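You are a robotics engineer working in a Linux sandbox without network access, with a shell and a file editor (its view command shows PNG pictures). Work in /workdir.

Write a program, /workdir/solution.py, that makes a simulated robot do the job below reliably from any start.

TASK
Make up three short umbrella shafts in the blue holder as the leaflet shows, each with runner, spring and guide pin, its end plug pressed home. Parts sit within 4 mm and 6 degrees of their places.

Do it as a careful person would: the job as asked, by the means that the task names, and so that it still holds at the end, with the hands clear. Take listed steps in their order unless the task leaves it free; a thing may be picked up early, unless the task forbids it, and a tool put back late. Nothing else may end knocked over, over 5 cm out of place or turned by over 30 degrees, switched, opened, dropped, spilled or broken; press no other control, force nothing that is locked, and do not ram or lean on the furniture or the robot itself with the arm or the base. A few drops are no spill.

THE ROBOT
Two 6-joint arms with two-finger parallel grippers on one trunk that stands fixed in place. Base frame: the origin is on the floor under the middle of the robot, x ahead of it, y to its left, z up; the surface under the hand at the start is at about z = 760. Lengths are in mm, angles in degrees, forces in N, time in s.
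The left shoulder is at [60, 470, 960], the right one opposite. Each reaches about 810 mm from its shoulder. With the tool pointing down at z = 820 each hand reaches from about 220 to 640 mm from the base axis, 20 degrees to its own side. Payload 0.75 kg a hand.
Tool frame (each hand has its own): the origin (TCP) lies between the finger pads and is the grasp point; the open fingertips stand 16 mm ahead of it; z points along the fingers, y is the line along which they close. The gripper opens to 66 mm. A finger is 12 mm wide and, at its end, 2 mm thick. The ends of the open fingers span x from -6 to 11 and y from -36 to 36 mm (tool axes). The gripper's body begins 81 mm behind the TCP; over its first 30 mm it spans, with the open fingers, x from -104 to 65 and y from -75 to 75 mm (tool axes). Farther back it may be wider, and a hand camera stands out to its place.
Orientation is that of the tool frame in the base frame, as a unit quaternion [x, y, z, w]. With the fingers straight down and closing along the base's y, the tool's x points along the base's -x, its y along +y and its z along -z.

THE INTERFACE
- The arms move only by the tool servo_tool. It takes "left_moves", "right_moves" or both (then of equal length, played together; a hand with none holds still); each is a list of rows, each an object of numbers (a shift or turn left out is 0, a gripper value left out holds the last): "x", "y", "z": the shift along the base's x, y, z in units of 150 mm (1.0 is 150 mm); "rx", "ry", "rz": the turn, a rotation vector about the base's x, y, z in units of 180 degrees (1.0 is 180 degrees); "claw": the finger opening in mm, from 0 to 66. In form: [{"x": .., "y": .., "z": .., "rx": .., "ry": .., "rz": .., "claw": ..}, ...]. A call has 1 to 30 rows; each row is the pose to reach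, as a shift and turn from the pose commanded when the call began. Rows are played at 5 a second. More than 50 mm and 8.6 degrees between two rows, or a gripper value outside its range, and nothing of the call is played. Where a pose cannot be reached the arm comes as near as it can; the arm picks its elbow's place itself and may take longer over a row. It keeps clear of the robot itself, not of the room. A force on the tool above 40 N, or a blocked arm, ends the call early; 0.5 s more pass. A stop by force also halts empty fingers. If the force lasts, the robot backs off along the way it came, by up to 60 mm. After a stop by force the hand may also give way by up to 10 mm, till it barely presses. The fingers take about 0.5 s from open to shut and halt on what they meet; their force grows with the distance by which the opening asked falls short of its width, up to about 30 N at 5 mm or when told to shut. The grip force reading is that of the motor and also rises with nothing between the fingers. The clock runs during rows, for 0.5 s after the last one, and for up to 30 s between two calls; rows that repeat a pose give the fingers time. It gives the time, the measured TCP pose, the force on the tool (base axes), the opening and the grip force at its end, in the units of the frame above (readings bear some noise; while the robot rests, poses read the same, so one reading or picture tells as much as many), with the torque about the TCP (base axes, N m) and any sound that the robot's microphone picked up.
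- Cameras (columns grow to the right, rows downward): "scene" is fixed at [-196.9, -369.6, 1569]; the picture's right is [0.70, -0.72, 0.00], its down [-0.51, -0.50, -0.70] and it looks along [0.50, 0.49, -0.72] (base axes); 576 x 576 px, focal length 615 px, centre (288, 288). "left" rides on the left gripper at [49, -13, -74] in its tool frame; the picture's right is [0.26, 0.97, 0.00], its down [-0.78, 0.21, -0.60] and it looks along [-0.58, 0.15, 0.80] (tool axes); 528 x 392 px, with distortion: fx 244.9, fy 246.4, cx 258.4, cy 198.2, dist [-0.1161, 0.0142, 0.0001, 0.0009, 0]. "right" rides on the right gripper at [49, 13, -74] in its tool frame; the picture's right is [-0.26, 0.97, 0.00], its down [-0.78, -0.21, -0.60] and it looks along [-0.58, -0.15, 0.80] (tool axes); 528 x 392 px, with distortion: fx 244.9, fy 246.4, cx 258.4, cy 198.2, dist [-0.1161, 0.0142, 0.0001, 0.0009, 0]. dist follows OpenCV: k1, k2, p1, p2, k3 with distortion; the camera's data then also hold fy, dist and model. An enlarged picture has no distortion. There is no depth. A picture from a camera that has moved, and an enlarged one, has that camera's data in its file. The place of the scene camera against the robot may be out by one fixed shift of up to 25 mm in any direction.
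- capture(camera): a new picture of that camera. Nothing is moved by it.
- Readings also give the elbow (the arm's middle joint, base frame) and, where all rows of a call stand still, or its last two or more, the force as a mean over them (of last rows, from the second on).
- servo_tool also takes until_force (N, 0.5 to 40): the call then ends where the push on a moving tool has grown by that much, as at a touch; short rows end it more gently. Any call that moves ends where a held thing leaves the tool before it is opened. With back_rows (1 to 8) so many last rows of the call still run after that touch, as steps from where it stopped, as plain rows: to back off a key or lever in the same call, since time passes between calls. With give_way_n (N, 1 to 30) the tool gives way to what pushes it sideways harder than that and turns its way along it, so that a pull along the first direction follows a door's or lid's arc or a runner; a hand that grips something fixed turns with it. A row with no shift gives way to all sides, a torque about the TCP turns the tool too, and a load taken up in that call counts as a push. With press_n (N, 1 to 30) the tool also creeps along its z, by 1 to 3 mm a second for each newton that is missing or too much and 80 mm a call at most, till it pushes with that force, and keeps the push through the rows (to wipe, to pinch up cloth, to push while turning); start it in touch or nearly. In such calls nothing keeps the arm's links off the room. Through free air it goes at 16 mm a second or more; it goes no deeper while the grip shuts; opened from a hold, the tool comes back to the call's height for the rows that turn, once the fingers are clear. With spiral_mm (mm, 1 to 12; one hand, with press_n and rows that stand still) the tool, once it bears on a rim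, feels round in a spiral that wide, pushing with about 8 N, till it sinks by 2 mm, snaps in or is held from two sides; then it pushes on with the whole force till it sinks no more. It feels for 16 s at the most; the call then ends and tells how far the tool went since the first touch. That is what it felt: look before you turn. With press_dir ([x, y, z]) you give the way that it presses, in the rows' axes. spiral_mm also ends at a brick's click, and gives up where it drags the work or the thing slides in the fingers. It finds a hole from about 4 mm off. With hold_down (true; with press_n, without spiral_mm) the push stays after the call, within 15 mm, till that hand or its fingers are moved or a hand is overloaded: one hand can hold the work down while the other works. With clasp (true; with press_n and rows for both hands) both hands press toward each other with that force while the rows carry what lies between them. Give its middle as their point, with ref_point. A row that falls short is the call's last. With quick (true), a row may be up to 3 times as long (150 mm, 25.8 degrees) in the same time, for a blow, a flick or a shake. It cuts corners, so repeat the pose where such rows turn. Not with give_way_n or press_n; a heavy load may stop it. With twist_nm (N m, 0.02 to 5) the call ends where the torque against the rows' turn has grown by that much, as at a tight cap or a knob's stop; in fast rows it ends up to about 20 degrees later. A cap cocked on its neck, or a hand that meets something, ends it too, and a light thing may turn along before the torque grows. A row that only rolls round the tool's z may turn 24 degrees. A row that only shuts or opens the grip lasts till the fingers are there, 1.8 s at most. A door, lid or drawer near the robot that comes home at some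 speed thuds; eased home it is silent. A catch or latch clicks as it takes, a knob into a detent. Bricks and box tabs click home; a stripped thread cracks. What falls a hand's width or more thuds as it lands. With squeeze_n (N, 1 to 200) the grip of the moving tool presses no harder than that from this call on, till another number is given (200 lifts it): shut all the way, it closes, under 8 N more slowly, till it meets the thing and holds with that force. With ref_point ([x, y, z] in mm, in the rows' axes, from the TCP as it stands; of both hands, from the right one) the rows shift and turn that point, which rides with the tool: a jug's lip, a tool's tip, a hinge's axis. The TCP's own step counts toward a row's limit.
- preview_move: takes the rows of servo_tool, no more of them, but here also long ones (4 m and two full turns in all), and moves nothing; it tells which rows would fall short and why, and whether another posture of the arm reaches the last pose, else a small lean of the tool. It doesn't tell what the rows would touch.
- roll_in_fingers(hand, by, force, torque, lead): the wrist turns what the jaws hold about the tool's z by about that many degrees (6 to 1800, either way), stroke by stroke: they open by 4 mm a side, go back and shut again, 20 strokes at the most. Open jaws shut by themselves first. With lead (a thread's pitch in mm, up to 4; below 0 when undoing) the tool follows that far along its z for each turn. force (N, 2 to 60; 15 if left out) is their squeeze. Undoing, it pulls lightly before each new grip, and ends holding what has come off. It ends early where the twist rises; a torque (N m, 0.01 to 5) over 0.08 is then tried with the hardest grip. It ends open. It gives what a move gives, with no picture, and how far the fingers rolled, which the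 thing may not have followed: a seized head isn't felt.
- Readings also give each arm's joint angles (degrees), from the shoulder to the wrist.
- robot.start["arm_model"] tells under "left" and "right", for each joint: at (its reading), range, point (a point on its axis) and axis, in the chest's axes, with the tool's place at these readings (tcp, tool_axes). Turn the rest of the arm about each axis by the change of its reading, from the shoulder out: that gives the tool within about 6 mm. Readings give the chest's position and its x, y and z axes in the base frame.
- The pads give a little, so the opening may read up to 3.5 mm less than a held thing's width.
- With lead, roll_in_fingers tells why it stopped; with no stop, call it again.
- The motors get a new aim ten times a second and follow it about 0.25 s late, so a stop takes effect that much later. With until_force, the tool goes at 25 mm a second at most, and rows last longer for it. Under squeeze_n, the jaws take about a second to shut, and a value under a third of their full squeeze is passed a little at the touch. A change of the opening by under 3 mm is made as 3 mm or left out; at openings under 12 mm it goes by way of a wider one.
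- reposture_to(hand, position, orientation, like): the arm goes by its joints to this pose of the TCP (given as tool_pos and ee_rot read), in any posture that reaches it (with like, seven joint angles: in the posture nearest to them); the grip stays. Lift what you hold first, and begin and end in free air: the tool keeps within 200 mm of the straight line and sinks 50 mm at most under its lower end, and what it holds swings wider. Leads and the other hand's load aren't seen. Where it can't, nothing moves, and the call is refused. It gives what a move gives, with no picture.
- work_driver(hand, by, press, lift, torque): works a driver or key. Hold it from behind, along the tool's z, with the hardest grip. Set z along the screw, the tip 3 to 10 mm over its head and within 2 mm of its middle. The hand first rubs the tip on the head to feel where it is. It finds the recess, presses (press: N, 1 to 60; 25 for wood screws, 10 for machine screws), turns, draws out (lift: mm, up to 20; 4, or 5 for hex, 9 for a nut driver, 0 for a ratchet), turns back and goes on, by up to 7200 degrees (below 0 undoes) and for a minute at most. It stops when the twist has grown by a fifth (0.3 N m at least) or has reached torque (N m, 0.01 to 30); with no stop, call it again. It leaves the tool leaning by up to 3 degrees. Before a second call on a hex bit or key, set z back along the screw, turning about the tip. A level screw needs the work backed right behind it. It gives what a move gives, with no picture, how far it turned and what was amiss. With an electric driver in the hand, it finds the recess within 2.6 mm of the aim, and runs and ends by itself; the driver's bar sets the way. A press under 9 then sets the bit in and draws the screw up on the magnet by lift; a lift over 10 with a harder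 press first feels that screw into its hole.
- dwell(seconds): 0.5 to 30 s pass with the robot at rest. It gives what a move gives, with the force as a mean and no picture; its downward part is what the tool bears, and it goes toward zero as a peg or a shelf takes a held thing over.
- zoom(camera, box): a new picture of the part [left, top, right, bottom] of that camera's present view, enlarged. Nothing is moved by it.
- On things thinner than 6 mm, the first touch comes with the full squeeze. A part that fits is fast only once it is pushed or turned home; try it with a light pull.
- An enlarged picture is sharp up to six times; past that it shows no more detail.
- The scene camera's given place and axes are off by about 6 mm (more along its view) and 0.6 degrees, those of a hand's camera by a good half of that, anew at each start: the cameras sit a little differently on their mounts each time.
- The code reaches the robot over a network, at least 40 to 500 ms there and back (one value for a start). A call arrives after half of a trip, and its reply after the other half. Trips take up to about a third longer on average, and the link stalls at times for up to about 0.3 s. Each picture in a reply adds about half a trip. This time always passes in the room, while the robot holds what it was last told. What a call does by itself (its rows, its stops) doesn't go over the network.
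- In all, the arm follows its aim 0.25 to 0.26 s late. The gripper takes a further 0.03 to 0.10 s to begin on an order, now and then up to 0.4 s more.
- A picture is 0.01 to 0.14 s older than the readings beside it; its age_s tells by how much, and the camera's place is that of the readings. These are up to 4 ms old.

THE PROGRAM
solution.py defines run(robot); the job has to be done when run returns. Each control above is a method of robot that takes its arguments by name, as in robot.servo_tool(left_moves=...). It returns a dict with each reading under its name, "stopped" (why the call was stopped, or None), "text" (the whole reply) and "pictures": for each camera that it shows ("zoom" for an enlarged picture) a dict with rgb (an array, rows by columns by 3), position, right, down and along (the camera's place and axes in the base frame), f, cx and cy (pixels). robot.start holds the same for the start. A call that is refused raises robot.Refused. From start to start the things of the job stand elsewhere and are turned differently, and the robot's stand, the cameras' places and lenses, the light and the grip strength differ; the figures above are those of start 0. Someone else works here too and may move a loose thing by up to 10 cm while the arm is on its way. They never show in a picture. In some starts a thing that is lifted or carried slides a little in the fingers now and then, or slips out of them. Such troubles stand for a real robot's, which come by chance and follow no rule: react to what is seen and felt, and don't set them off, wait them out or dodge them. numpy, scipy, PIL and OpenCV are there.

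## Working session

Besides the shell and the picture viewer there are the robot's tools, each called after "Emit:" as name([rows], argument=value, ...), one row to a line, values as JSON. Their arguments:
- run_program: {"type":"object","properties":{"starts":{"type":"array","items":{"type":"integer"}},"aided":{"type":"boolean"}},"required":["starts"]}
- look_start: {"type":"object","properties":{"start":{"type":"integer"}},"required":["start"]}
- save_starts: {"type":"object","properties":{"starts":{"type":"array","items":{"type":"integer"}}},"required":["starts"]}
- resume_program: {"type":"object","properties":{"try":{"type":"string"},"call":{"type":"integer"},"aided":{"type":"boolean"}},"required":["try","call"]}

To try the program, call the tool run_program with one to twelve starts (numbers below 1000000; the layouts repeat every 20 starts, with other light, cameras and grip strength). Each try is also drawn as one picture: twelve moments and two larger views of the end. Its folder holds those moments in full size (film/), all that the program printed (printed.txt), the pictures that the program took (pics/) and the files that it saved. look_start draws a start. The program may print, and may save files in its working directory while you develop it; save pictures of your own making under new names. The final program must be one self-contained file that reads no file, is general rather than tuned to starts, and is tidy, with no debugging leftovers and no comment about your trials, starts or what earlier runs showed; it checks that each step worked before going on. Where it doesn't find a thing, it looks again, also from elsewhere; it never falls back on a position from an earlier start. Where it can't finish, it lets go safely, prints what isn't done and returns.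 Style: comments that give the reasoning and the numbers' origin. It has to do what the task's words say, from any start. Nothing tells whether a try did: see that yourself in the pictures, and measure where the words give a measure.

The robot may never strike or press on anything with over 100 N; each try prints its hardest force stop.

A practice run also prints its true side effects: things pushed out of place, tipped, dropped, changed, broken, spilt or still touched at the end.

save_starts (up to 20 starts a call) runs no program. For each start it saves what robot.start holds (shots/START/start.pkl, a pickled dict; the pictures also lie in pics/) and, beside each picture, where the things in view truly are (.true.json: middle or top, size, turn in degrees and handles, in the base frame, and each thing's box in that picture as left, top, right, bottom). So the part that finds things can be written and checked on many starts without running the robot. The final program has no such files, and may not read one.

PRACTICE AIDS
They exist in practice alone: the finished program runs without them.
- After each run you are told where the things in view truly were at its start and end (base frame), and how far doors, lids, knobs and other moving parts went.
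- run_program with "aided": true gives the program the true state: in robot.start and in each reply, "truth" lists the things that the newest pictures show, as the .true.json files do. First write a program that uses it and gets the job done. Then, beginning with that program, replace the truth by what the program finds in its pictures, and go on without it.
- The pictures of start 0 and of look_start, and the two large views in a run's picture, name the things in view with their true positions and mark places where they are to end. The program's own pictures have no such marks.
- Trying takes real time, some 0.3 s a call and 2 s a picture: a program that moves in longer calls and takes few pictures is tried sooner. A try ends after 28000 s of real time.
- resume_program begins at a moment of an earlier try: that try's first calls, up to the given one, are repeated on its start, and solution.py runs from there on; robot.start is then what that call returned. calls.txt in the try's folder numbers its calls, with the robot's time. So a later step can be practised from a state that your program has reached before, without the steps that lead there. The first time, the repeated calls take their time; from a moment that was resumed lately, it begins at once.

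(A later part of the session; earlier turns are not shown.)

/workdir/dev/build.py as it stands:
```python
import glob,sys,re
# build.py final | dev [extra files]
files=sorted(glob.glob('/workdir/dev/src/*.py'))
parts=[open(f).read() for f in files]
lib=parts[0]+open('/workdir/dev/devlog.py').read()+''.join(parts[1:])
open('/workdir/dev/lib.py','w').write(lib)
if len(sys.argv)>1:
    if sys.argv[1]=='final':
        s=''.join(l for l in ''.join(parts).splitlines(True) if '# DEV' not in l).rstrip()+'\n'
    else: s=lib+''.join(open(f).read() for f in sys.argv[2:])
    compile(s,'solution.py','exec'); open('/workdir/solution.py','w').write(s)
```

```bash
cd /workdir/dev; cat src/40_plan.py src/55_grasp.py
```

```text
# ---------------------------------------------------------------- planning
FAR = 40.0         # clearances are not told apart beyond this
BENCH_EDGE = -185  # its front edge
TRAVEL_ROOM = 14   # kept on free moves: the arm strays by up to half of it
ARM_ROOM = 28      # kept between the arms, so that the robot's own guard never bends a move


class Thing:
    """A shape at a pose on the bench."""

    def __init__(self, shape, T):
        self.shape, self.T = shape, T

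    def skin(self):
        return apply(self.T, self.shape.skin)

    def at(self, z):
        """The point so far along its axis."""
        return self.T[:3, 3] + z * self.T[:3, 2]

    @property
    def middle(self):
        return self.at(self.shape.length / 2)

    def away(self, X):
        """Roughly how far these points are outside it."""
        return self.shape.away((X - self.T[:3, 3]) @ self.T[:3, :3])

    def hides(self, X, eye):
        R, p = self.T[:3, :3], self.T[:3, 3]
        return np.any([solid.crossed((X - p) @ R, (eye - p) @ R) for solid in self.shape.solids], 0)


class Cloud:
    """Points to keep clear of, sorted into cells so that the distant ones cost little."""
    CELL = 24

    def __init__(self, points):
        self.points = np.concatenate(points).astype(np.float32)
        cells = np.floor(self.points / self.CELL).astype(int)
        _, first, self.cell = np.unique(cells @ [1, 1000, 1000000], return_index=True, return_inverse=True)
        self.centres = (cells[first] + 0.5) * self.CELL

    def distances(self, solid, T, far=FAR):
        """For each pose T of a solid, its distance from the nearest point."""
        normals = (solid.faces[:, :3] @ T[:, :3, :3].mT).swapaxes(0, 1).astype(np.float32)
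        offsets = (solid.faces[:, 3:] - np.sum(normals * T[:, :3, 3], -1)).astype(np.float32)
        rough = (normals @ self.centres.T.astype(np.float32) + offsets[..., None]).max(0)
        near = rough < np.minimum(far, rough.min(1, keepdims=True) + self.CELL) + self.CELL
        some = np.flatnonzero(near.any(0)[self.cell])
        i, j = np.nonzero(near[:, self.cell[some]])
        nearest = np.full(len(T), far, np.float32)
        local = np.einsum("nk,nkl->ln", self.points[some[j]] - T[i, :3, 3], T[i, :3, :3]).astype(np.float32)
        np.minimum.at(nearest, i, (solid.faces[:, :3] @ local + solid.faces[:, 3:]).max(0))
        return nearest


def lowest(solid, T):
    return apply(T, solid.corners)[..., 2].min(-1)


def along_the_row(sight):
    """The cost of a line of sight that has the shafts one behind the other, black on black."""
    return ramp(np.abs(unit(sight[..., :2])[..., 0]), 0.45, 0.2)


def between(a, b):
    """Postures on the joint-space line from a to b, about 12 mm of hand travel apart."""
    return np.linspace(a, b, int(norm((b - a) * JOINT_LEVER) / 12) + 2)


class Worker(Arm):
    """An arm that knows what is on the bench and finds its own ways and viewpoints."""

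    def __init__(self, robot, side, things):
        super().__init__(robot, side)
        self.things = things
        self.parked = np.radians([[self.sign * waist, -20, 105, 0, 70, 0] for waist in (15, 0, 30)])
        self.intended = []    # postures in whose way the other arm must not stay

    def bodies(self, q, opening=None):
        """The arm's solids, each with its pose at these readings."""
        forearm, T = self.chain.links(q)
        hand = PALM + fingers(round(self.opening if opening is None else opening))
        return [(FOREARM_BODY, forearm)] + [(solid, T) for solid in hand]

    def skin(self, *postures):
        return Cloud([apply(T, solid.skin(20)) for q in postures for solid, T in self.laden(q)])

    def hides(self, X, eye):
        return np.any([solid.crossed((X - T[:3, 3]) @ T[:3, :3], (eye - T[:3, 3]) @ T[:3, :3])
                       for solid, T in self.bodies(self.q)], 0)

    def obstacles(self, ignored=()):
        return [thing for thing in self.things if thing is not self.held and thing not in ignored]

    def cloud(self, ignored=()):
        return Cloud([thing.skin() for thing in self.obstacles(ignored)])

    def laden(self, q, opening=None):
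        """The solids of the arm and of what it holds."""
        load = self.held.shape.solids if self.held else []
        return self.bodies(q, opening) + [(solid, self.chain.tool(q) @ self.hold) for solid in load]

    def room(self, q, things, other, opening=None):
        """For each posture, its clearance from the bench and a cloud of things, and that from the other arm's cloud."""
        return np.min([[np.minimum(things.distances(solid, T), lowest(solid, T)), other.distances(solid, T)]
                       for solid, T in self.laden(q, opening)], 0).T

    def close_room(self, q, opening, cloud, obstacles, ample):
        """Clearance in close work, where the fingers may come 5 mm nearer to things than the rest of the arm."""
        bodies = self.bodies(q, opening)
        rooms = [np.minimum(cloud.distances(solid, T, ample + more), lowest(solid, T)) - more
                 for (solid, T), more in zip(bodies, [5] * (len(bodies) - 2) + [0, 0])]
        # A fingertip is thin enough to pass between the cloud's points.
        tips = apply(bodies[-1][1], np.vstack([(FINGER[:4] + [0, opening / 2, 0]) * [1, s, 1] for s in (-1, 1)]))
        middle, spread = tips.mean((0, 1)), norm(np.ptp(tips, axis=(0, 1)))
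        return np.min(rooms + [t.away(tips).min(1) for t in obstacles if t.away(middle) < spread + ample], 0)

    def route(self, goal, opening, room):
        """Postures that lead to the goal with this much room, or None."""
        clouds, ends = (self.cloud(), self.other.skin(self.other.q)), np.array([self.q, goal])
        at_ends = self.room(ends, *clouds, opening) - 1
        at_ends[1, 1] = ARM_ROOM

        def free(a, b):
            q = between(a, b)
            # Close to a cramped end there cannot be more room than that end has.
            need = np.min(at_ends + 0.1 * norm((q[:, None] - ends) * JOINT_LEVER)[..., None], 1)
            return all(np.all(self.room(q[part], *clouds, opening) >= np.minimum(need[part], [room, ARM_ROOM]))
                       for part in (slice(1, None, 5), slice(1, None)))

        if free(*ends):
            return [goal]
        # Detours: both ends raised and drawn back, toward the shoulder or along the fingers; or one posture in between.
        T = self.chain.tool(ends)
        inward = unit((self.chain.base[:3, 3] - T[:, :3, 3]) * [1, 1, 0])
        ways = [self.chain.joints(shifted(T, back + UP * np.maximum(z - T[:, 2, 3:], 0))) for z in (60, 120, 180, 240, 300)
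                for back in (0, 60 * inward, 120 * inward, -50 * T[:, :3, 2], -110 * T[:, :3, 2])]
        middle = self.chain.tool(ends[0] + (goal - ends[0]) * RNG.uniform(0.1, 0.9, (80, 6)))
        ways += list(self.chain.joints(shifted(middle, RNG.normal([-40, 0, 70], 70, (80, 3))))[:, None])
        ways = [np.vstack([self.q, way, goal]) for way in ways if joint_room(way).min() > min(joint_room(ends).min(), 0) - DEG]
        for way in sorted(ways, key=lambda w: norm(np.diff(w, axis=0) * JOINT_LEVER).sum()):
            if all(free(a, b) for a, b in zip(way, way[1:])):
                return list(way[1:])
        return None

    def go(self, goals, claw=None):
        """Goes to the first of these postures that it finds a way to; only if it must, by a narrow way."""
        for room, goal in itertools.product((TRAVEL_ROOM, 0.6 * TRAVEL_ROOM), goals[:6]):
            if way := self.route(goal, claw, room):
                if not self.sweep(*way, claw=claw):
                    raise Trouble(f"the {self.side} arm was stopped on its way")
                return
        raise NoWay(f"no free way for the {self.side} arm")

    def park(self):
        """Draws back to its own side, high and near the shoulder."""
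        if self.travel(self.parked).min() > 20:
            self.go(self.parked)

    def viewpoints(self, points, distance, elevation=(20, 88), count=4000, share=1.0, subject=()):
        """Reachable postures from which this share of the points is seen, and their eyes."""
        centre = (points.min(0) + points.max(0)) / 2
        ahead = centre - self.chain.base[:3, 3]
        R = facing(np.arctan2(ahead[1], ahead[0]) + RNG.uniform(-80, 80, count) * DEG,
                   RNG.uniform(elevation[0], elevation[1] + 25, count) * DEG, RNG.normal(0, 35, count) * DEG)
        # The band of the picture that lies above the fingertips.
        sight = unit(vec(RNG.uniform(-0.4, -0.05, count), RNG.uniform(-0.3, 0.3, count), 1))
        local = self.camera[:3, 3] + sight * RNG.uniform(*distance, (count, 1))
        T = pose(R, centre - (R @ local[..., None])[..., 0])
        q, eye = self.chain.joints(T), (T @ self.camera)[:, :3, 3]
        rise = np.degrees(np.arcsin(unit(eye - centre)[:, 2]))
        keep = (joint_room(q) > 2 * DEG) & (rise > elevation[0]) & (rise < elevation[1])
        q, T, eye = q[keep], T[keep], eye[keep]
        u = lens_pixels(self.lens, apply(inv(T @ self.camera), points))
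        seen = np.all((u > 12) & (u < np.array(self.lens["rgb"].shape[1::-1]) - 12), -1)
        seen &= ~behind_fingers(apply(inv(T), points), self.camera[:3, 3], self.opening)
        keep = seen.mean(1) >= share
        q, eye, seen = q[keep], eye[keep], seen[keep]
        for thing in self.things + [self.other]:
            if thing not in subject and thing is not self.held:
                seen &= ~thing.hides(points, eye[:, None])
        keep = seen.mean(1) >= share
        return q[keep], eye[keep]

    def go_best(self, q, cost, room=TRAVEL_ROOM):
        """Goes to the cheapest of these postures that has room."""
        q, clouds = q[np.argsort(cost)], (self.cloud(), self.other.skin(self.other.q, *self.other.intended))
        for first in range(0, len(q), 30):
            batch = q[first:first + 30]
            batch = batch[np.all(self.room(batch, *clouds) > [room, ARM_ROOM], 1)]
            if len(batch):
                return self.go(batch)
        raise NoWay(f"no room for the {self.side} hand's camera")

    def face(self, points, distance, elevation, earlier, subject, shunned=()):
        """Brings the camera before a row of points: square to it, and a quarter turn round it from the earlier cameras."""
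        middle, axis = points.mean(0), unit(points[-1] - points[0])
        for share in (1.0, 0.7, 0.4):
            q, eye = self.viewpoints(points, distance, elevation, 8000, share, subject)
            cost = self.travel(q) / 1500 + norm(eye - middle) / 200 + 3 * (unit(eye - middle) @ axis) ** 4
            cost += along_the_row(eye - middle) * (middle[2] > 100)
            for camera in earlier:
                cost += 4 * (unit(np.cross(eye - middle, axis)) @ unit(np.cross(camera[:3, 3] - middle, axis))) ** 2
            for camera in shunned:
                cost += 2 * ramp(norm(eye - camera[:3, 3]), 70, 20)
            try:
                return self.go_best(q, cost)
            except NoWay:
                distance = (distance[0], distance[1] + 50)
        raise NoWay(f"no room for the {self.side} hand's camera")

    def travel(self, q):
        return norm((q - self.q) * JOINT_LEVER)


# ------------------------------------------------------------------ grasps
# A hold is a part's pose in the tool frame. Its slant is the angle by which the
# hand dips while the part is upright, and leans while the part lies flat.
Grip = collections.namedtuple("Grip", "low high width slant depth rests")
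# Where along a part the pads go (long parts are taken near their centre of mass), its width there, the best slant,
# how far below the mouth its lower end belongs, and the tilts in which it may be set down, with their costs.
GRIPS = {SHAFT: Grip(56, 72, 13, 38, 28, {92: 4}), RUNNER: Grip(23.7, 32, 27.8, 50, 102, {0: 0, 84: 1, 180: 5}),
         SPRING: Grip(54, 70, 8.6, 46, 146, {90: 4}), PIN: Grip(45, 52, 9.1, 50, 63, {87: 4}),
         PLUG: Grip(8.7, 20, 18.1, 45, 8.7, {90: 0, 180: 5})}
INNER_PARTS = (SPRING, PIN)    # these vanish in the shaft
NARROW_ENDS = {RUNNER: 22, PLUG: 9.6}    # widths by which these can be taken just to move them
PAD = np.array([4.0, 0, 11])    # the middle of the pads' ends, in the tool frame
LIFT = 34.0      # straight up, which draws a pin 14 mm clear of its block
APPROACH = 18.0  # so far above its place, a part is handed over from free to close moves
Plan = collections.namedtuple("Plan", "cost arm part T opening width", defaults=[None] * 5)


def best_of(plans):
    return min(plans, key=lambda plan: plan.cost, default=Plan(np.inf))


def on_pad(X):
    """How far points of the tool frame are within the pads' outline, which widens from the tip as FINGER has it."""
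    x, back = X[..., 0], 16.5 - X[..., 2]
    return np.min([back, 0.92 * (x + 1.8 + 0.43 * back), 0.95 * (8.7 + 0.32 * back - x)], 0)


def holds(grip, slant, point=PAD):
    """Holds with the middle of the part's grip at this point of the tool."""
    return pose(turn(1, -np.pi / 2 - slant), point) @ pose(np.eye(3), -(grip.low + grip.high) / 2 * UP)


def firmness(shape, grip, H):
    """How much (up to 1) of the grip is on the pads in these holds; 0 where they would first meet a wider piece."""
    wider = shape.skin[norm(shape.skin[:, :2]) > grip.width / 2 + 1.5]
    covered = ramp(on_pad(apply(H, vec(0, 0, np.linspace(grip.low, grip.high, 9)))), 0.7, 3.5)
    return covered.mean(-1) * np.all(on_pad(apply(H, wider)) < -2, -1)


def cheapest(legs, cost, opening, obstacles, least, ample, leeway=0.0):
    """The cost and index of the best candidate. Each leg is an arm with the candidates' tool poses and
    the heights it passes above them. Tight joints and less than ample room add to the given costs.
    The joints may go beyond their planning limits by the leeway."""
    postures = []
    for arm, T, heights in legs:
        q = arm.chain.joints(shifted(T[:, None], vec(0, 0, heights)))
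        slack = joint_room(q).min(1)
        # A nearly straight wrist shakes more.
        cost = cost + ramp(slack, 8 * DEG, 0) + 0.5 * ramp(q[..., 4].min(1), 55 * DEG, 20 * DEG)
        cost[(slack + leeway < 1.5 * DEG) | (np.abs(np.diff(q, axis=1)).max((1, 2)) > 1)] = np.inf
        cost[np.min([lowest(solid, T) for solid in PALM + fingers(round(opening))], 0) + min(heights) < least] = np.inf
        postures += [(arm, each) for each in q.swapaxes(0, 1)]
    total, cloud = np.full(len(cost), np.inf), Cloud([thing.skin() for thing in obstacles])
    for batch in np.array_split(np.argsort(cost), len(cost) // 60 + 1):
        batch = batch[cost[batch] < total.min()]
        room = np.full(len(batch), FAR)
        for arm, q in postures:
            if len(batch):
                room = np.minimum(room, arm.close_room(q[batch], opening, cloud, obstacles, ample))
                batch, room = batch[room > least], room[room > least]
        total[batch] = cost[batch] + 2 * ramp(room, ample, least) ** 2
    return total.min(), total.argmin()


def lead_depth(shape, hold):
    """How far the hand can lead a part down. The fingertips have to stay above the shaft's rim."""
    return apply(inv(hold), FINGER[:4])[:, 2].min() - 3 if shape in INNER_PARTS else GRIPS[shape].depth


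def placing(arm, part, hold, mouth, obstacles):
    """The best tool pose that has the part upright, its lower end at the mouth, with room to lead it down."""
    opening, heights = GRIPS[part.shape].width + 14, np.linspace(-lead_depth(part.shape, hold), APPROACH, 5)
    T = pose(turn(2, np.arange(-180, 180, 4) * DEG), mouth) @ inv(hold)
    apart = [t for t in obstacles if t.shape is HOLDER or (t is not part and norm((t.middle - mouth)[:2]) > 8)]
    cost = along_the_row(mouth - (T @ arm.camera)[:, :3, 3])
    # No part sits in the hand just as planned, so planning keeps some room and joint range in reserve.
    least, leeway = (2, 6 * DEG) if arm.held else (5, 0)
    cost, best = cheapest([(arm, T, heights)], cost, opening, apart, least, 16, leeway)
    return Plan(cost, arm, part, T[best], opening)


def laying(arm, part, hold, taker, obstacles):
    """The best tool pose at which to set the part down on the bench for the taker to get a good hold of it."""
    n, shape, grip = 5000, part.shape, GRIPS[part.shape]
    obstacles = [thing for thing in obstacles if thing is not part]
    tilt, cost = RNG.choice(list(grip.rests.items()), n).T
    P = pose(turn(2, RNG.uniform(-np.pi, np.pi, n)) @ turn(1, tilt * DEG), RNG.uniform([-145, -150, 0], [-70, 150, 0], (n, 3)))
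    P = P @ pose(np.eye(3), -shape.length / 2 * UP)
    P[:, 2, 3] -= np.min([lowest(solid, P) for solid in shape.solids], 0)
    axis = apply(P, vec(0, 0, np.linspace(0, shape.length, int(shape.length / 15) + 2)))
    free = np.min([thing.away(axis).min(1) for thing in obstacles] + [axis[..., 0].min(1) - BENCH_EDGE], 0) - grip.width / 2
    cost = np.where(free > 6, cost + 2 * ramp(free, 35, 6), np.inf)
    # The fingertips may stand out beyond a thin part, which then has to be let go just above the bench.
    drop = RNG.choice([0, 0, 3, 6, 10] if arm.held else [0], n)
    T, cost = shifted(P, vec(0, 0, drop)) @ inv(unspun(hold)), cost + drop
    spin = pose(turn(2, RNG.uniform(-np.pi, np.pi, n) * (tilt % 180 == 0)), np.zeros(3))
    then = P @ spin @ inv(holds(grip, np.where(tilt == 180, -140, 36) * DEG))
    cost, best = cheapest([(arm, T, [2, LIFT]), (taker, then, [6, LIFT])], cost, grip.width + 10, obstacles, 0, 4)
    return Plan(cost, arm, part, T[best], grip.width + 10)


def unspun(hold):
    """A hold, turned about the part's own axis till it is as holds() has it."""
    z = hold[:3, 2]
    x = unit(np.cross([0, 1, 0], z))
    x *= np.sign(x[2])
    return pose(np.c_[x, np.cross(z, x), z], hold[:3, 3])


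def grasping(arm, part, grip, slants, then, obstacles):
    """The best grasp with one of these slants (degrees); then(hold) is the cost of what follows."""
    n, slants = 12000, np.radians(slants)
    from_above = np.abs(np.arcsin(np.sin(slants)) - np.arcsin(part.T[2, 2].clip(-1, 1))) < 80 * DEG
    later = np.array([then(hold) if able else np.inf for hold, able in zip(holds(grip, slants), from_above)])
    if np.isinf(later).all():
        return Plan(np.inf)
    pick = RNG.choice(np.flatnonzero(np.isfinite(later)), n)
    H = holds(grip, slants[pick], vec(RNG.uniform(-2, 9, n), 0, RNG.uniform(7, 16, n)))
    firm = firmness(part.shape, grip, H)
    # The pads close nearly level, and on a shaft's flats.
    scatter = 0.06 if part.shape is SHAFT else 0.25 + 3 * part.T[2, 2] ** 4
    about = np.pi * RNG.integers(2, size=n) + RNG.normal(0, scatter, n) * RNG.random(n)
    ends = np.array([np.eye(4), end_for_end(SPRING)])[RNG.integers(2 if part.shape is SPRING else 1, size=n)]
    T = part.T @ ends @ pose(turn(2, about), np.zeros(3)) @ inv(H)
    cost = np.where(firm > 0.35, later[pick] + 3 * (1 - firm) + 2 * np.abs(T[:, 2, 1]), np.inf)
    obstacles, plans = [thing for thing in obstacles if thing is not part], []
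    for spare, dear in ((10, 0), (6, 0.6)):
        total, best = cheapest([(arm, T, [0, LIFT / 3, LIFT])], cost + dear, grip.width + spare, obstacles, 0.6, 4)
        plans.append(Plan(total, arm, part, T[best], grip.width + spare, grip.width))
    return best_of(plans)


def slant_of(hold):
    return np.degrees(np.arctan2(-hold[2, 2], -hold[0, 2]))


def fitting_cost(arm, part, mouth, obstacles, hold):
    return placing(arm, part, hold, mouth, obstacles).cost + ((slant_of(hold) - GRIPS[part.shape].slant) / 20) ** 2


def shifting_grasp(arm, part, taker, later):
    """The best grasp with which to lay the part out afresh, given the obstacles that there will be later."""
    grips = [GRIPS[part.shape]]
    if part.shape in NARROW_ENDS:
        grips.append(grips[0]._replace(low=0, high=7, width=NARROW_ENDS[part.shape]))
    return best_of(grasping(arm, part, grip, [-147, -140, -110, -80, -50, -20, 0, 20, 40, 55, 70, 85, 110, 160, 180],
                            lambda hold: laying(arm, part, hold, taker, later).cost + 2 * k, arm.things)
                   for k, grip in enumerate(grips))


def direct_grasp(arm, part, mouth, obstacles):
    """The best grasp with which this arm can also lead the part into the mouth."""
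    return grasping(arm, part, GRIPS[part.shape], [15, 22, 28, 34, 40, 46, 54, 62, 70, 78],
                    functools.partial(fitting_cost, arm, part, mouth, obstacles), obstacles)
```

```bash
cd /workdir/dev; cat src/60_handle.py; cat off.py
```

```text
# ---------------------------------------------------------------- handling

def surroundings(thing, margin, low=0.0, high=None):
    """The corners of a box round a stretch of a part's axis."""
    high = thing.shape.length if high is None else high
    reach = thing.shape.corners[-1, 0] + margin
    return apply(thing.T, vec(*grid([-reach, reach], [-reach, reach], [low - margin, high + margin])))


def plainly_seen(shape, fit):
    """A rightly placed outline is borne out along more than half of its length; a spring has none of its own."""
    return fit.least_share > (0.28 if shape is SPRING else 0.38)


def fit_widely(part, sideways, views, others, more_starts=()):
    """Fits a part that may be a centimetre or two off, along its axis or in these directions."""
    slides = range(-18, 19, 6) if part.shape.length > 100 else range(-8, 9, 4)
    fit = fit_part(part.shape, [part.T], views, others, slides)
    if fit.least_share > 0.72:
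        return fit
    starts = [shifted(part.T, way * s) for way in sideways for s in (-14, -7, 7, 14)]
    fits = [fit_part(part.shape, starts, views, others, slides)] + [fit_part(part.shape, [T], views, others) for T in more_starts]
    return max([fit] + fits, key=lambda fit: fit.support)


def look_from_two_sides(arm, thing, elevation, subject):
    views, axis = [], apply(thing.T, vec(0, 0, np.linspace(0, thing.shape.length, 8)))
    arm.other.park()
    for _ in range(2):
        arm.face(axis, (150, 230), elevation, [view.T for view in views], subject)
        views.append(View(arm, surroundings(thing, 14)))
    return views


def locate(arm, part):
    """Measures a loose part at close range; False if it is not there."""
    views, others = look_from_two_sides(arm, part, (42, 85), [part]), arm.obstacles([part])
    # From afar, a stubby part's direction can be mistaken altogether.
    ways = pose(facing(*np.radians([[0, 45, 90, 135, 0], [0, 0, 0, 0, 90]])), part.middle) @ pose(np.eye(3), -part.shape.length / 2 * UP)
    fit = fit_widely(part, part.T[:3, :2].T, views, others, ways if part.shape in NARROW_ENDS else ())
    LOGFIT('locate', part, views, fit, others)  # DEV
    part.T = levelled(fit.T)
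    return plainly_seen(part.shape, fit) and all(norm(part.middle - t.middle) > 8 for t in others if t.shape in GRIPS)


def pick(plan):
    """Takes a part up as planned."""
    _, arm, part, T, opening, width = plan
    arm.other.park()
    arm.go([arm.chain.joints(shifted(T, LIFT * UP))], claw=opening)
    # A last look takes out the arm's error in this posture, and shows whether the part has been moved meanwhile.
    view = View(arm, surroundings(part, 8))
    fit = fit_shape(part.shape, part.T, [1, 1, 0.5] + [0.5 / part.shape.length] * 3, [view], arm.obstacles([part]), (3, 1.5, 0.8))
    LOGFIT('last', part, [view], fit, arm.obstacles([part]))  # DEV
    if not plainly_seen(part.shape, fit):
        raise Trouble(f"the {part.shape.name} is no longer where it was")
    T, part.T = fit.T @ inv(part.T) @ T, fit.T
    arm.glide(shifted(T, 8 * UP))
    arm.glide(T, step=3, touching=True)
    arm.settle(T, PAD, np.r_[1.3, 1.3, 1.3, [3 * DEG] * 3], tries=5)
    arm.grip(0)
    hold = inv(arm.T) @ part.T
    LOG(kind='grasp', name=part.shape.name, off=gap(arm.T, T), opening=arm.opening, hold=hold)  # DEV
    if hold[0, 2] > 0 and part.shape is SPRING:
        hold = hold @ end_for_end(SPRING)
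    # The pads draw the part into the plane between them.
    hold = pose(rot(swing(hold[:3, 2], hold[:3, 2] * [1, 0, 1])) @ hold[:3, :3], hold[:3, 3] * [1, 0, 1])
    arm.held, arm.hold, arm.pinch = part, hold, arm.opening
    if not -5 < arm.opening - width < 2:    # the pads give by up to 3.5 mm
        let_go(arm, opening, UP * LIFT)
        raise Trouble(f"the fingers did not close on the {part.shape.name}")
    carry(arm, shifted(arm.T, LIFT * UP))


def gripping(arm):
    return arm.opening > arm.pinch / 3


def check_grip(arm):
    if not gripping(arm):
        raise Slipped(f"the {arm.held.shape.name} slipped out of the fingers")


def carry(arm, T, **options):
    check_grip(arm)
    arrived = arm.glide(T, **options)
    check_grip(arm)
    if not arrived:
        raise Trouble(f"the {arm.side} arm was stopped with the {arm.held.shape.name}")


def let_go(arm, opening, away):
    arm.held.T = levelled(arm.T @ arm.hold)
    arm.held = None
    arm.grip(opening)
    arm.glide(shifted(arm.T, away), touching=True)


def set_down(arm, taker, obstacles):
    plan = laying(arm, arm.held, arm.hold, taker, obstacles)
    if np.isinf(plan.cost):
        raise Trouble(f"no place to set the {arm.held.shape.name} down")
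    arm.go([arm.chain.joints(shifted(plan.T, LIFT * UP))])
    carry(arm, shifted(plan.T, 7 * UP))
    carry(arm, shifted(plan.T, -1.5 * UP), step=2, touching=True)    # a little too far, so that it touches
    let_go(arm, plan.opening, UP * LIFT)


class Fitting:
    """Leads a held part into a socket, or into or over a standing shaft.

    There is about 1 mm of play, no more than a single move scatters. So both hands' cameras
    measure part and mouth together, the hand hovers until its readings have them in line,
    and it then tries a short, light poke, again and again if need be.
    """
    HOVER, POKE = 3.0, 6.0
    TOLERANCE = np.r_[0.45, 0.45, 1.8, 1.6 * DEG, 1.6 * DEG, 10 * DEG]
    # From these depths on a part slides down by itself. Before, the shaft's rim can catch
    # inside the runner's flange (23.7 mm), and the pin's tip on the spring's end (18 mm).
    FREE_FROM = {SHAFT: 12, RUNNER: 27, SPRING: 20, PIN: 22}

    def __init__(self, arm, socket, shaft):
        self.arm, self.part, self.shape = arm, arm.held, arm.held.shape
        self.target = Thing(SHAFT_TOP, shaft.T) if shaft else Thing(HOLDER, np.eye(4))
        self.seat = pose(np.eye(3), SHAFT.length * UP if shaft else socket + SOCKET_TOP * UP)
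        self.subject = [thing for thing in arm.things if thing.shape is HOLDER or thing in (shaft, self.part)]
        self.neighbours = [thing for thing in arm.obstacles(self.subject) if thing.shape in (SHAFT, RUNNER)]
        self.plan = self.released = None
        self.entered = self.snapped = False
        self.posts, self.misses = [], []    # where the other camera has been, and where pokes have come down in vain

    @property
    def mouth(self):
        return self.target.T @ self.seat

    def offset(self):
        """Where the part's axis passes the mouth, and how far its lower end is above it."""
        T = inv(self.mouth) @ self.arm.T @ self.arm.hold
        return T[:2, 3] - T[:2, 2] * min(T[2, 3], 0), T[2, 3]

    @property
    def height(self):
        return self.offset()[1]

    def lined_up(self, height, aside=(0, 0)):
        """The nearest tool pose that has the part along the mouth's axis, so far above it."""
        T = (self.arm.T if self.arm.held else self.released) @ self.arm.hold
        upright = rot(swing(T[:3, 2], self.mouth[:3, 2])) @ T[:3, :3]
        return pose(upright, apply(self.mouth, [[*aside, height]])[0]) @ inv(self.arm.hold)

    def rise_to(self, height):
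        if self.height < height - 2.5:
            carry(self.arm, shifted(self.arm.T, UP * (height - self.height)), touching=True)

    def retreat(self):
        return 10 * UP - 26 * unit(self.plan.T[:3, 2] * [1, 1, 0])

    def approach(self):
        """Brings the part over the mouth. The other hand looks on from the side, clear of where this one will go."""
        arm = self.arm
        arm.other.park()
        self.plan = placing(arm, self.part, arm.hold, self.mouth[:3, 3], arm.things)
        if np.isinf(self.plan.cost):
            raise Trouble(f"the {self.shape.name} cannot be fitted as it is held")
        arm.go([arm.chain.joints(shifted(self.plan.T, APPROACH * UP))])
        check_grip(arm)
        self.part.T, down = arm.T @ arm.hold, -UP * lead_depth(self.shape, arm.hold)
        arm.intended = list(arm.chain.joints(shifted(self.plan.T, np.array([0 * UP, down, down + self.retreat()]))))
        try:
            arm.other.face(self.mouth[:3, 3] + vec(0, 0, [1, 6, 12, 20]), (120, 220), (16, 42),
                           [arm.T @ arm.camera], self.subject, self.posts)
        finally:
            arm.intended = []
        self.posts.append(arm.other.T @ arm.other.camera)

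    def measure(self, doubt, widely=False):
        """Fits the mouth and the part to a picture by each hand; their poses may be off by so many mm.
        Tells how far off the part was, or infinity unless both pictures show both."""
        arm, part, target = self.arm, self.part, self.target
        part.T = arm.T @ arm.hold
        around = np.vstack([surroundings(part, 18 if widely else 3 + 2 * doubt, 0, min(self.shape.length, 50)),
                            apply(self.mouth, vec(*grid([-18, 18], [-18, 18], [-32 if self.shape is RUNNER else -20, 0])))])
        views, others = [View(hand, around) for hand in (arm, arm.other)], [arm] + self.neighbours
        reaches = [reach for reach in (7, 4) if reach < 2.5 * doubt] + [2, 1, 0.6]
        # The holder is screwed down; a shaft rocks about its foot, and may be turned any way.
        spread = [1e-3] * 3 + [1e-5] * 3 if target.shape is HOLDER else [0.3] * 3 + [0.004 * doubt] * 2 + [0.2]
        spins = np.radians([0] if target.shape is HOLDER else [0, 15, -15])
        mouth = max((fit_shape(target.shape, T, spread, views, others + [part], reaches[-4:])
                     for T in target.T @ pose(turn(2, spins), np.zeros(3))), key=lambda fit: fit.support)
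        LOGFIT('target', target, views, mouth, others + [part])  # DEV
        for view, shift in zip(views, mouth.shifts):
            view.T = shifted(view.T, -shift)
        others.append(Thing(target.shape, mouth.T))
        if widely:    # it may have slid between the pads
            held = fit_widely(part, [np.cross(arm.T[:3, 1], part.T[:3, 2])], views, others)
        else:
            lean = doubt / (GRIPS[self.shape].high + 10)
            held = fit_shape(self.shape, part.T, [doubt] * 3 + [lean, lean, 0.01], views, others, reaches)
        LOGFIT('held', part, views, held, others)  # DEV
        moved = gap(held.T, part.T)
        before = self.mouth  # DEV
        if min(mouth.least_share, held.least_share) < 0.24:
            SAY('   v%d' % views[0].id, SHARES(mouth), SHARES(held), 'UNSURE')  # DEV
            return np.inf
        target.T, part.T, arm.hold = mouth.T, held.T, inv(arm.T) @ held.T
        SAY('   v%d' % views[0].id, SHARES(mouth), SHARES(held), 'moved', moved[:3], moved[3:5] / DEG, 'mouth', (self.mouth - before)[:2, 3], 'off', *self.offset())  # DEV
        return norm(moved[:3])

    def take_aim(self):
        """Measures until two looks agree; tells whether they did."""
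        if np.isinf(self.measure(4, widely=True)) or self.part.T[2, 2] < np.cos(9 * DEG):
            return False    # seen badly from here, or held so askew that the approach must be planned anew
        for _ in range(3):
            carry(self.arm, self.lined_up(2 * self.HOVER))
            if self.measure(2.5) < 1.5:
                return True
        return False

    def poke(self, level):
        """One try at getting the part's lower end past this height; tells whether it worked."""
        arm, tip, at_rest = self.arm, self.arm.hold[:3, 3], self.target.T
        # Aim away from where earlier pokes came down in vain, and vary the aim more and more.
        aim = RNG.normal(0, min(0.1 * len(self.misses), 0.6), 2) - 0.8 * sum(self.misses) / (len(self.misses) + 1)
        self.rise_to(level + self.HOVER + 1)
        arm.settle(self.lined_up(level + self.HOVER, aim), tip, self.TOLERANCE, touching=level < 0)
        SAY('   settled', *self.offset(), 'aim', aim)  # DEV
        check_grip(arm)
        _, step = arm.best_step(self.lined_up(level - self.POKE, aim), tip, self.TOLERANCE * [1, 1, 0.5, 1, 1, 1])
        arm.follow([arm.q + step], touching=True)
        SAY('   poked', *self.offset())  # DEV
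        check_grip(arm)
        # The part may have been pushed up between the pads; one that stands in the mouth cannot go far aside.
        seen = self.entered or self.measure(1.5) < 1.5 or np.isfinite(self.measure(4))
        aside, height = self.offset()
        self.target.T = at_rest    # a shaft that is pushed aside rights itself again
        if seen and height < level - 2.5 and norm(aside) < 3:
            self.entered, self.misses = True, []
            return True
        self.misses.append(aside / max(norm(aside), 1))
        return False

    def enter(self):
        for _ in range(5):
            self.approach()
            if self.take_aim() and any(self.poke(0) for _ in range(7)):
                return
            self.rise_to(APPROACH)
        raise Trouble(f"the {self.shape.name} does not go in")

    def lead(self):
        """Goes down in short stages, as the soft arm presses with about 1 N for each mm that it is held up."""
        depth, free = lead_depth(self.shape, self.arm.hold), self.FREE_FROM[self.shape]
        for _ in range(16):
            goal = max(self.height - 15 if self.height < -free else -free - 5, -depth)
            carry(self.arm, self.lined_up(goal), step=3, touching=True)
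            SAY('   led', *self.offset(), self.arm.force)  # DEV
            level = self.height
            if level < goal + 4.5:
                if level < 4.5 - depth:
                    return
            elif level < -free or not any(self.poke(level) for _ in range(20)):
                break
        carry(self.arm, self.lined_up(self.height + 1), touching=True)    # it binds; once let go it finds its own way

    def press(self):
        """Pushes the plug straight down, harder and harder, until it snaps home."""
        arm = self.arm
        arm.heard = ""
        # Friction in the joints takes a third of what is asked; push fits need up to 25 N.
        for force in range(5, 55, 5):
            check_grip(arm)
            q = arm.chain.joints(self.lined_up(self.height))
            pushed = arm.follow(np.linspace(arm.q, q + arm.yielding(q, -force * UP), 5)[1:], touching=True)
            SAY('   push', force, *self.offset(), arm.force, arm.opening, arm.heard)  # DEV
            if self.snapped or not pushed or arm.force[2] > 30 or self.height < -14:    # the last if it slides in the fingers
                break
            self.snapped = "snap" in arm.heard    # one more push then seats it fully
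        self.snapped = "snap" in arm.heard
        arm.glide(self.lined_up(self.height), touching=True)

    def sighted(self, views):
        """How far above the mouth these views have the lower end of the released part, if they show it on the axis."""
        home = -GRIPS[self.shape].depth
        heights = {SPRING: [-105, -50, -15], PIN: [-45, -17]}.get(self.shape, np.arange(home, 0, 6))
        fits = [fit_shape(self.shape, self.lined_up(height) @ self.arm.hold, [1.5, 1.5, 2, 0.02, 0.02, 0.01], views,
                          [self.arm, self.target] + self.neighbours, (4, 2, 1, 0.6)) for height in heights]
        best = max(fits, key=lambda fit: fit.support)
        height = (inv(self.mouth) @ best.T)[2, 3]
        LOGFIT('rest', self.part, views, best, [self.arm, self.target] + self.neighbours)  # DEV
        SAY('   rest v%d' % views[0].id, SHARES(best), '%.2f' % best.share, best.support, height)  # DEV
        # The shaft's bright rim alone accounts for half the outline of a pin's head.
        return height if best.share > (0.62 if self.shape is PIN else 0.45) else None

    def resting_height(self):
        arm, low = self.arm, -115 if self.shape is RUNNER else -20
        around = apply(self.mouth, vec(*grid([-22, 22], [-22, 22], [low, 0 if self.shape is RUNNER else 40])))
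        height = self.sighted([View(hand, around) for hand in (arm, arm.other)])
        if height is None and self.shape not in INNER_PARTS:
            at_home = Thing(self.shape, shifted(self.mouth, -UP * GRIPS[self.shape].depth))
            with contextlib.suppress(NoWay):
                height = self.sighted(look_from_two_sides(arm, at_home, (15, 50), self.subject))
        return height

    def take_again(self, height):
        """Grips a part that has stayed at this height."""
        arm = self.arm
        T = self.lined_up(max(height, -lead_depth(self.shape, arm.hold)))
        arm.go([arm.chain.joints(shifted(T, self.retreat()))])
        arm.glide(T, step=3, touching=True)
        arm.settle(T, PAD, np.r_[1, 1, 1, [3 * DEG] * 3], tries=6)
        arm.grip(0)
        arm.held, arm.hold = self.part, inv(arm.T) @ self.lined_up(height) @ arm.hold

    def carry_out(self):
        """Tells whether the part is surely at home: an inner part that is lost over the mouth may or may not be."""
        try:
            self.enter()
        except Slipped:
            if self.height > APPROACH + 10 or norm(self.offset()[0]) > 10:
                raise
        height = None
        for _ in range(5):
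            with contextlib.suppress(Trouble):    # a look will tell what has come of it
                if height is not None:
                    self.take_again(height)
                    self.poke(height)
                self.press() if self.shape is PLUG else self.lead()
            if self.arm.held:
                self.released = self.arm.T
                let_go(self.arm, self.plan.opening, self.retreat())
            height = self.resting_height()
            if height is None:
                return self.entered and self.shape in INNER_PARTS
            self.entered = True
            # A plug that only sits in the shaft stands 1.3 mm higher than one that is home.
            if height + GRIPS[self.shape].depth < (0.5 if self.shape is PLUG and not self.snapped else 4):
                return True
        raise Hopeless(f"the {self.shape.name} does not go home")


import os; os.environ['OMP_NUM_THREADS']=os.environ['OPENBLAS_NUM_THREADS']='1'
import subprocess,sys; subprocess.run([sys.executable,'/workdir/dev/build.py'],check=True)
import lib, pickle, glob, types, time, json
from lib import *
from PIL import Image
lib.LOG=lambda **k:None
np.set_printoptions(precision=2,suppress=True,linewidth=220)
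def rundir(r): return glob.glob(f'/workdir/runs/{int(r):03d}_*')[0]
def load(r):
    out=[]
    with open(rundir(r)+'/log.pkl','rb') as f:
        while True:
            try: out.append(pickle.load(f))
            except EOFError: return out
LENS={h:p for h,p in pickle.load(open('/workdir/shots/0/start.pkl','rb'))['pictures'].items()}
def mkview(e):
    v=View.__new__(View); v.arm=types.SimpleNamespace(camera=e['camera'],side=e['side'],lens=LENS[e['side']]); v.q=e['q']; v.opening=e['opening']; v.tool=e['tool']; v.T=e['T']; v.id=e['id']; v.e=e
    p=dict(e['picture']); p['rgb']=cv2.imdecode(np.frombuffer(p['rgb'],np.uint8),1); v.load(p); return v
def views(L): return [e for e in L if e['kind']=='view']
def canvas(v,k=1,gamma=1):
    im=v.picture['rgb']
    if gamma!=1: im=(255*(im/255.)**gamma).astype(np.uint8)
    im=cv2.resize(im,None,fx=k,fy=k,interpolation=cv2.INTER_CUBIC); cv2.putText(im,str(v.id),(4,16),0,.5,(255,255,0),1); return im
def dots(im,v,X,col=(0,255,0),r=0):
    k=im.shape[1]/v.size[0]
    for u in (v.project(np.asarray(X,float))+.5)*k-.5:
        if np.abs(u).max()<5000: cv2.circle(im,tuple(np.round(u).astype(int).tolist()),r,col,-1)
    return im
def outline(im,v,shape,T,col=(0,255,0),r=0):
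    X=apply(T,shape.edges(apply(inv(T),[v.T[:3,3]])[0])[0]); return dots(im,v,X[v.shows(X)],col,r)
def mont(ims,n,name='/tmp/a.png'):
    h=max(i.shape[0] for i in ims);w=max(i.shape[1] for i in ims)
    M=np.zeros((h*((len(ims)+n-1)//n),w*min(n,len(ims)),3),np.uint8)
    for k,i in enumerate(ims):
        if i.ndim==2: i=np.repeat(np.clip(i*255,0,255).astype(np.uint8)[...,None],3,2)
        M[k//n*h:k//n*h+i.shape[0],k%n*w:k%n*w+i.shape[1]]=i
    Image.fromarray(M).save(name)
def rundir(r):
    r=str(r).split('_'); return sorted(glob.glob(f'/workdir/runs/{int(r[0]):03d}_start'+(r[1] if len(r)>1 else '*')))[0]
def tagged(L,*tags):
    V={e['id']:e for e in views(L)}; return [mkview(V[e['view']]) for e in L if e['kind']=='tag' and e['tag'] in tags]
def small(im,k): return cv2.resize(im,None,fx=k,fy=k,interpolation=cv2.INTER_AREA)
def rect(v,T,ax,val,ur,vr,k,step=10,gamma=.6):
    """rectify on plane axis ax=val of frame T; u,v = the remaining axes"""
    o=[i for i in range(3) if i!=ax]
    us=np.arange(ur[0]*k,ur[1]*k,np.sign(ur[1]-ur[0]))/k; vs=np.arange(vr[0]*k,vr[1]*k,np.sign(vr[1]-vr[0]))/k
    X=np.zeros((len(vs),len(us),3)); X[...,ax]=val; X[...,o[0]]=us; X[...,o[1]]=vs[:,None]
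    X=X@T[:3,:3].T+T[:3,3]
    im=sample(v.picture['rgb'].astype(np.float32),v.project(X))*v.frames(X)[...,None]; im=(255*(im/255)**gamma).astype(np.uint8).copy()
    for i,u in enumerate(us):
        if abs(u/step-round(u/step))<1e-6: im[::4,i]=(0,255,255) if u else (255,0,0); cv2.putText(im,'%g'%u,(i-8,12),0,.35,(255,255,0),1)
    for i,u in enumerate(vs):
        if abs(u/step-round(u/step))<1e-6: im[i,::4]=(0,255,255) if u else (255,0,0); cv2.putText(im,'%g'%u,(0,i+3),0,.35,(255,255,0),1)
    return im
SURV=['14_20','14_21','14_22','7_3','14_24','14_25','14_26','14_27','14_28','14_30','14_31','7_12']
def truth(L):
    W=[e for e in L if e['kind']=='frame'][0]['W']; return [(t['name'] if 'name' in t else t,apply(W,[t['centre']])[0]) for t in L[0]['start']['truth']]
def offarms(L,things):
    A=[]
    for side in ('left','right'):
        a=Worker.__new__(Worker); c=[e for e in L if e['kind']=='calib' and e['side']==side][-1]; v=[e for e in views(L) if e['side']==side][-1]
        a.side=side; a.sign=1 if side=='right' else -1; a.chain=Chain(c['shoulder'],c['errors']); a.mount=v['mount']; a.lens=LENS[side]; a.things=things; a.held=a.hold=None; a.opening=66; a.q=np.radians([a.sign*15,-20,105,0,70,0]); A.append(a)
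    A[0].other,A[1].other=A[::-1]; return A
SHAPES=[HOLDER,LEAFLET,SHAFT,RUNNER,SPRING,PIN,PLUG,PLUG_BLOCK]+list(RACKS.values())
def offthings(r): return [Thing([s for s in SHAPES if s.name==n and np.allclose(s.corners,c,atol=1.5)][0],T) for n,c,T in pickle.load(open(f'/tmp/things_{r}.pkl','rb'))]
def restore(e):
    job=Job.__new__(Job); P=[]
    for n,sol,T in e['things']:
        c=[s for s in SHAPES if s.name==n and (n not in('rest','block') or np.allclose(np.ptp(s.solids[0].corners,axis=0),np.ptp(sol[0],axis=0),atol=1))]
        P.append(Thing(c[0] if c else Shape(n,None,[Solid(x) for x in sol],15),T))
    job.things=P[:e['n']]; job.fitted=[{P[i].shape:P[i] for i in f} for f in e['fitted']]; job.arms=[]; job.missed=np.zeros(3)
    for side,d in zip(('left','right'),e['arms']):
        a=Worker.__new__(Worker); a.__dict__.update(d); a.side=side; a.sign=1 if side=='right' else -1; a.chain=Chain(d['shoulder'],d['errors']); a.nominal=Chain(np.array([60.,-470*a.sign,960]))
        a.lens=LENS[side]; a.things=job.things; a.held=None if d['held'] is None else P[d['held']]; a.intended=[]; a.parked=np.radians([[a.sign*w,-20,105,0,70,0] for w in (15,0,30)]); job.arms.append(a)
    job.arms[0].other,job.arms[1].other=job.arms[::-1]; return job
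def states(L): return [e for e in L if e['kind']=='state']
```

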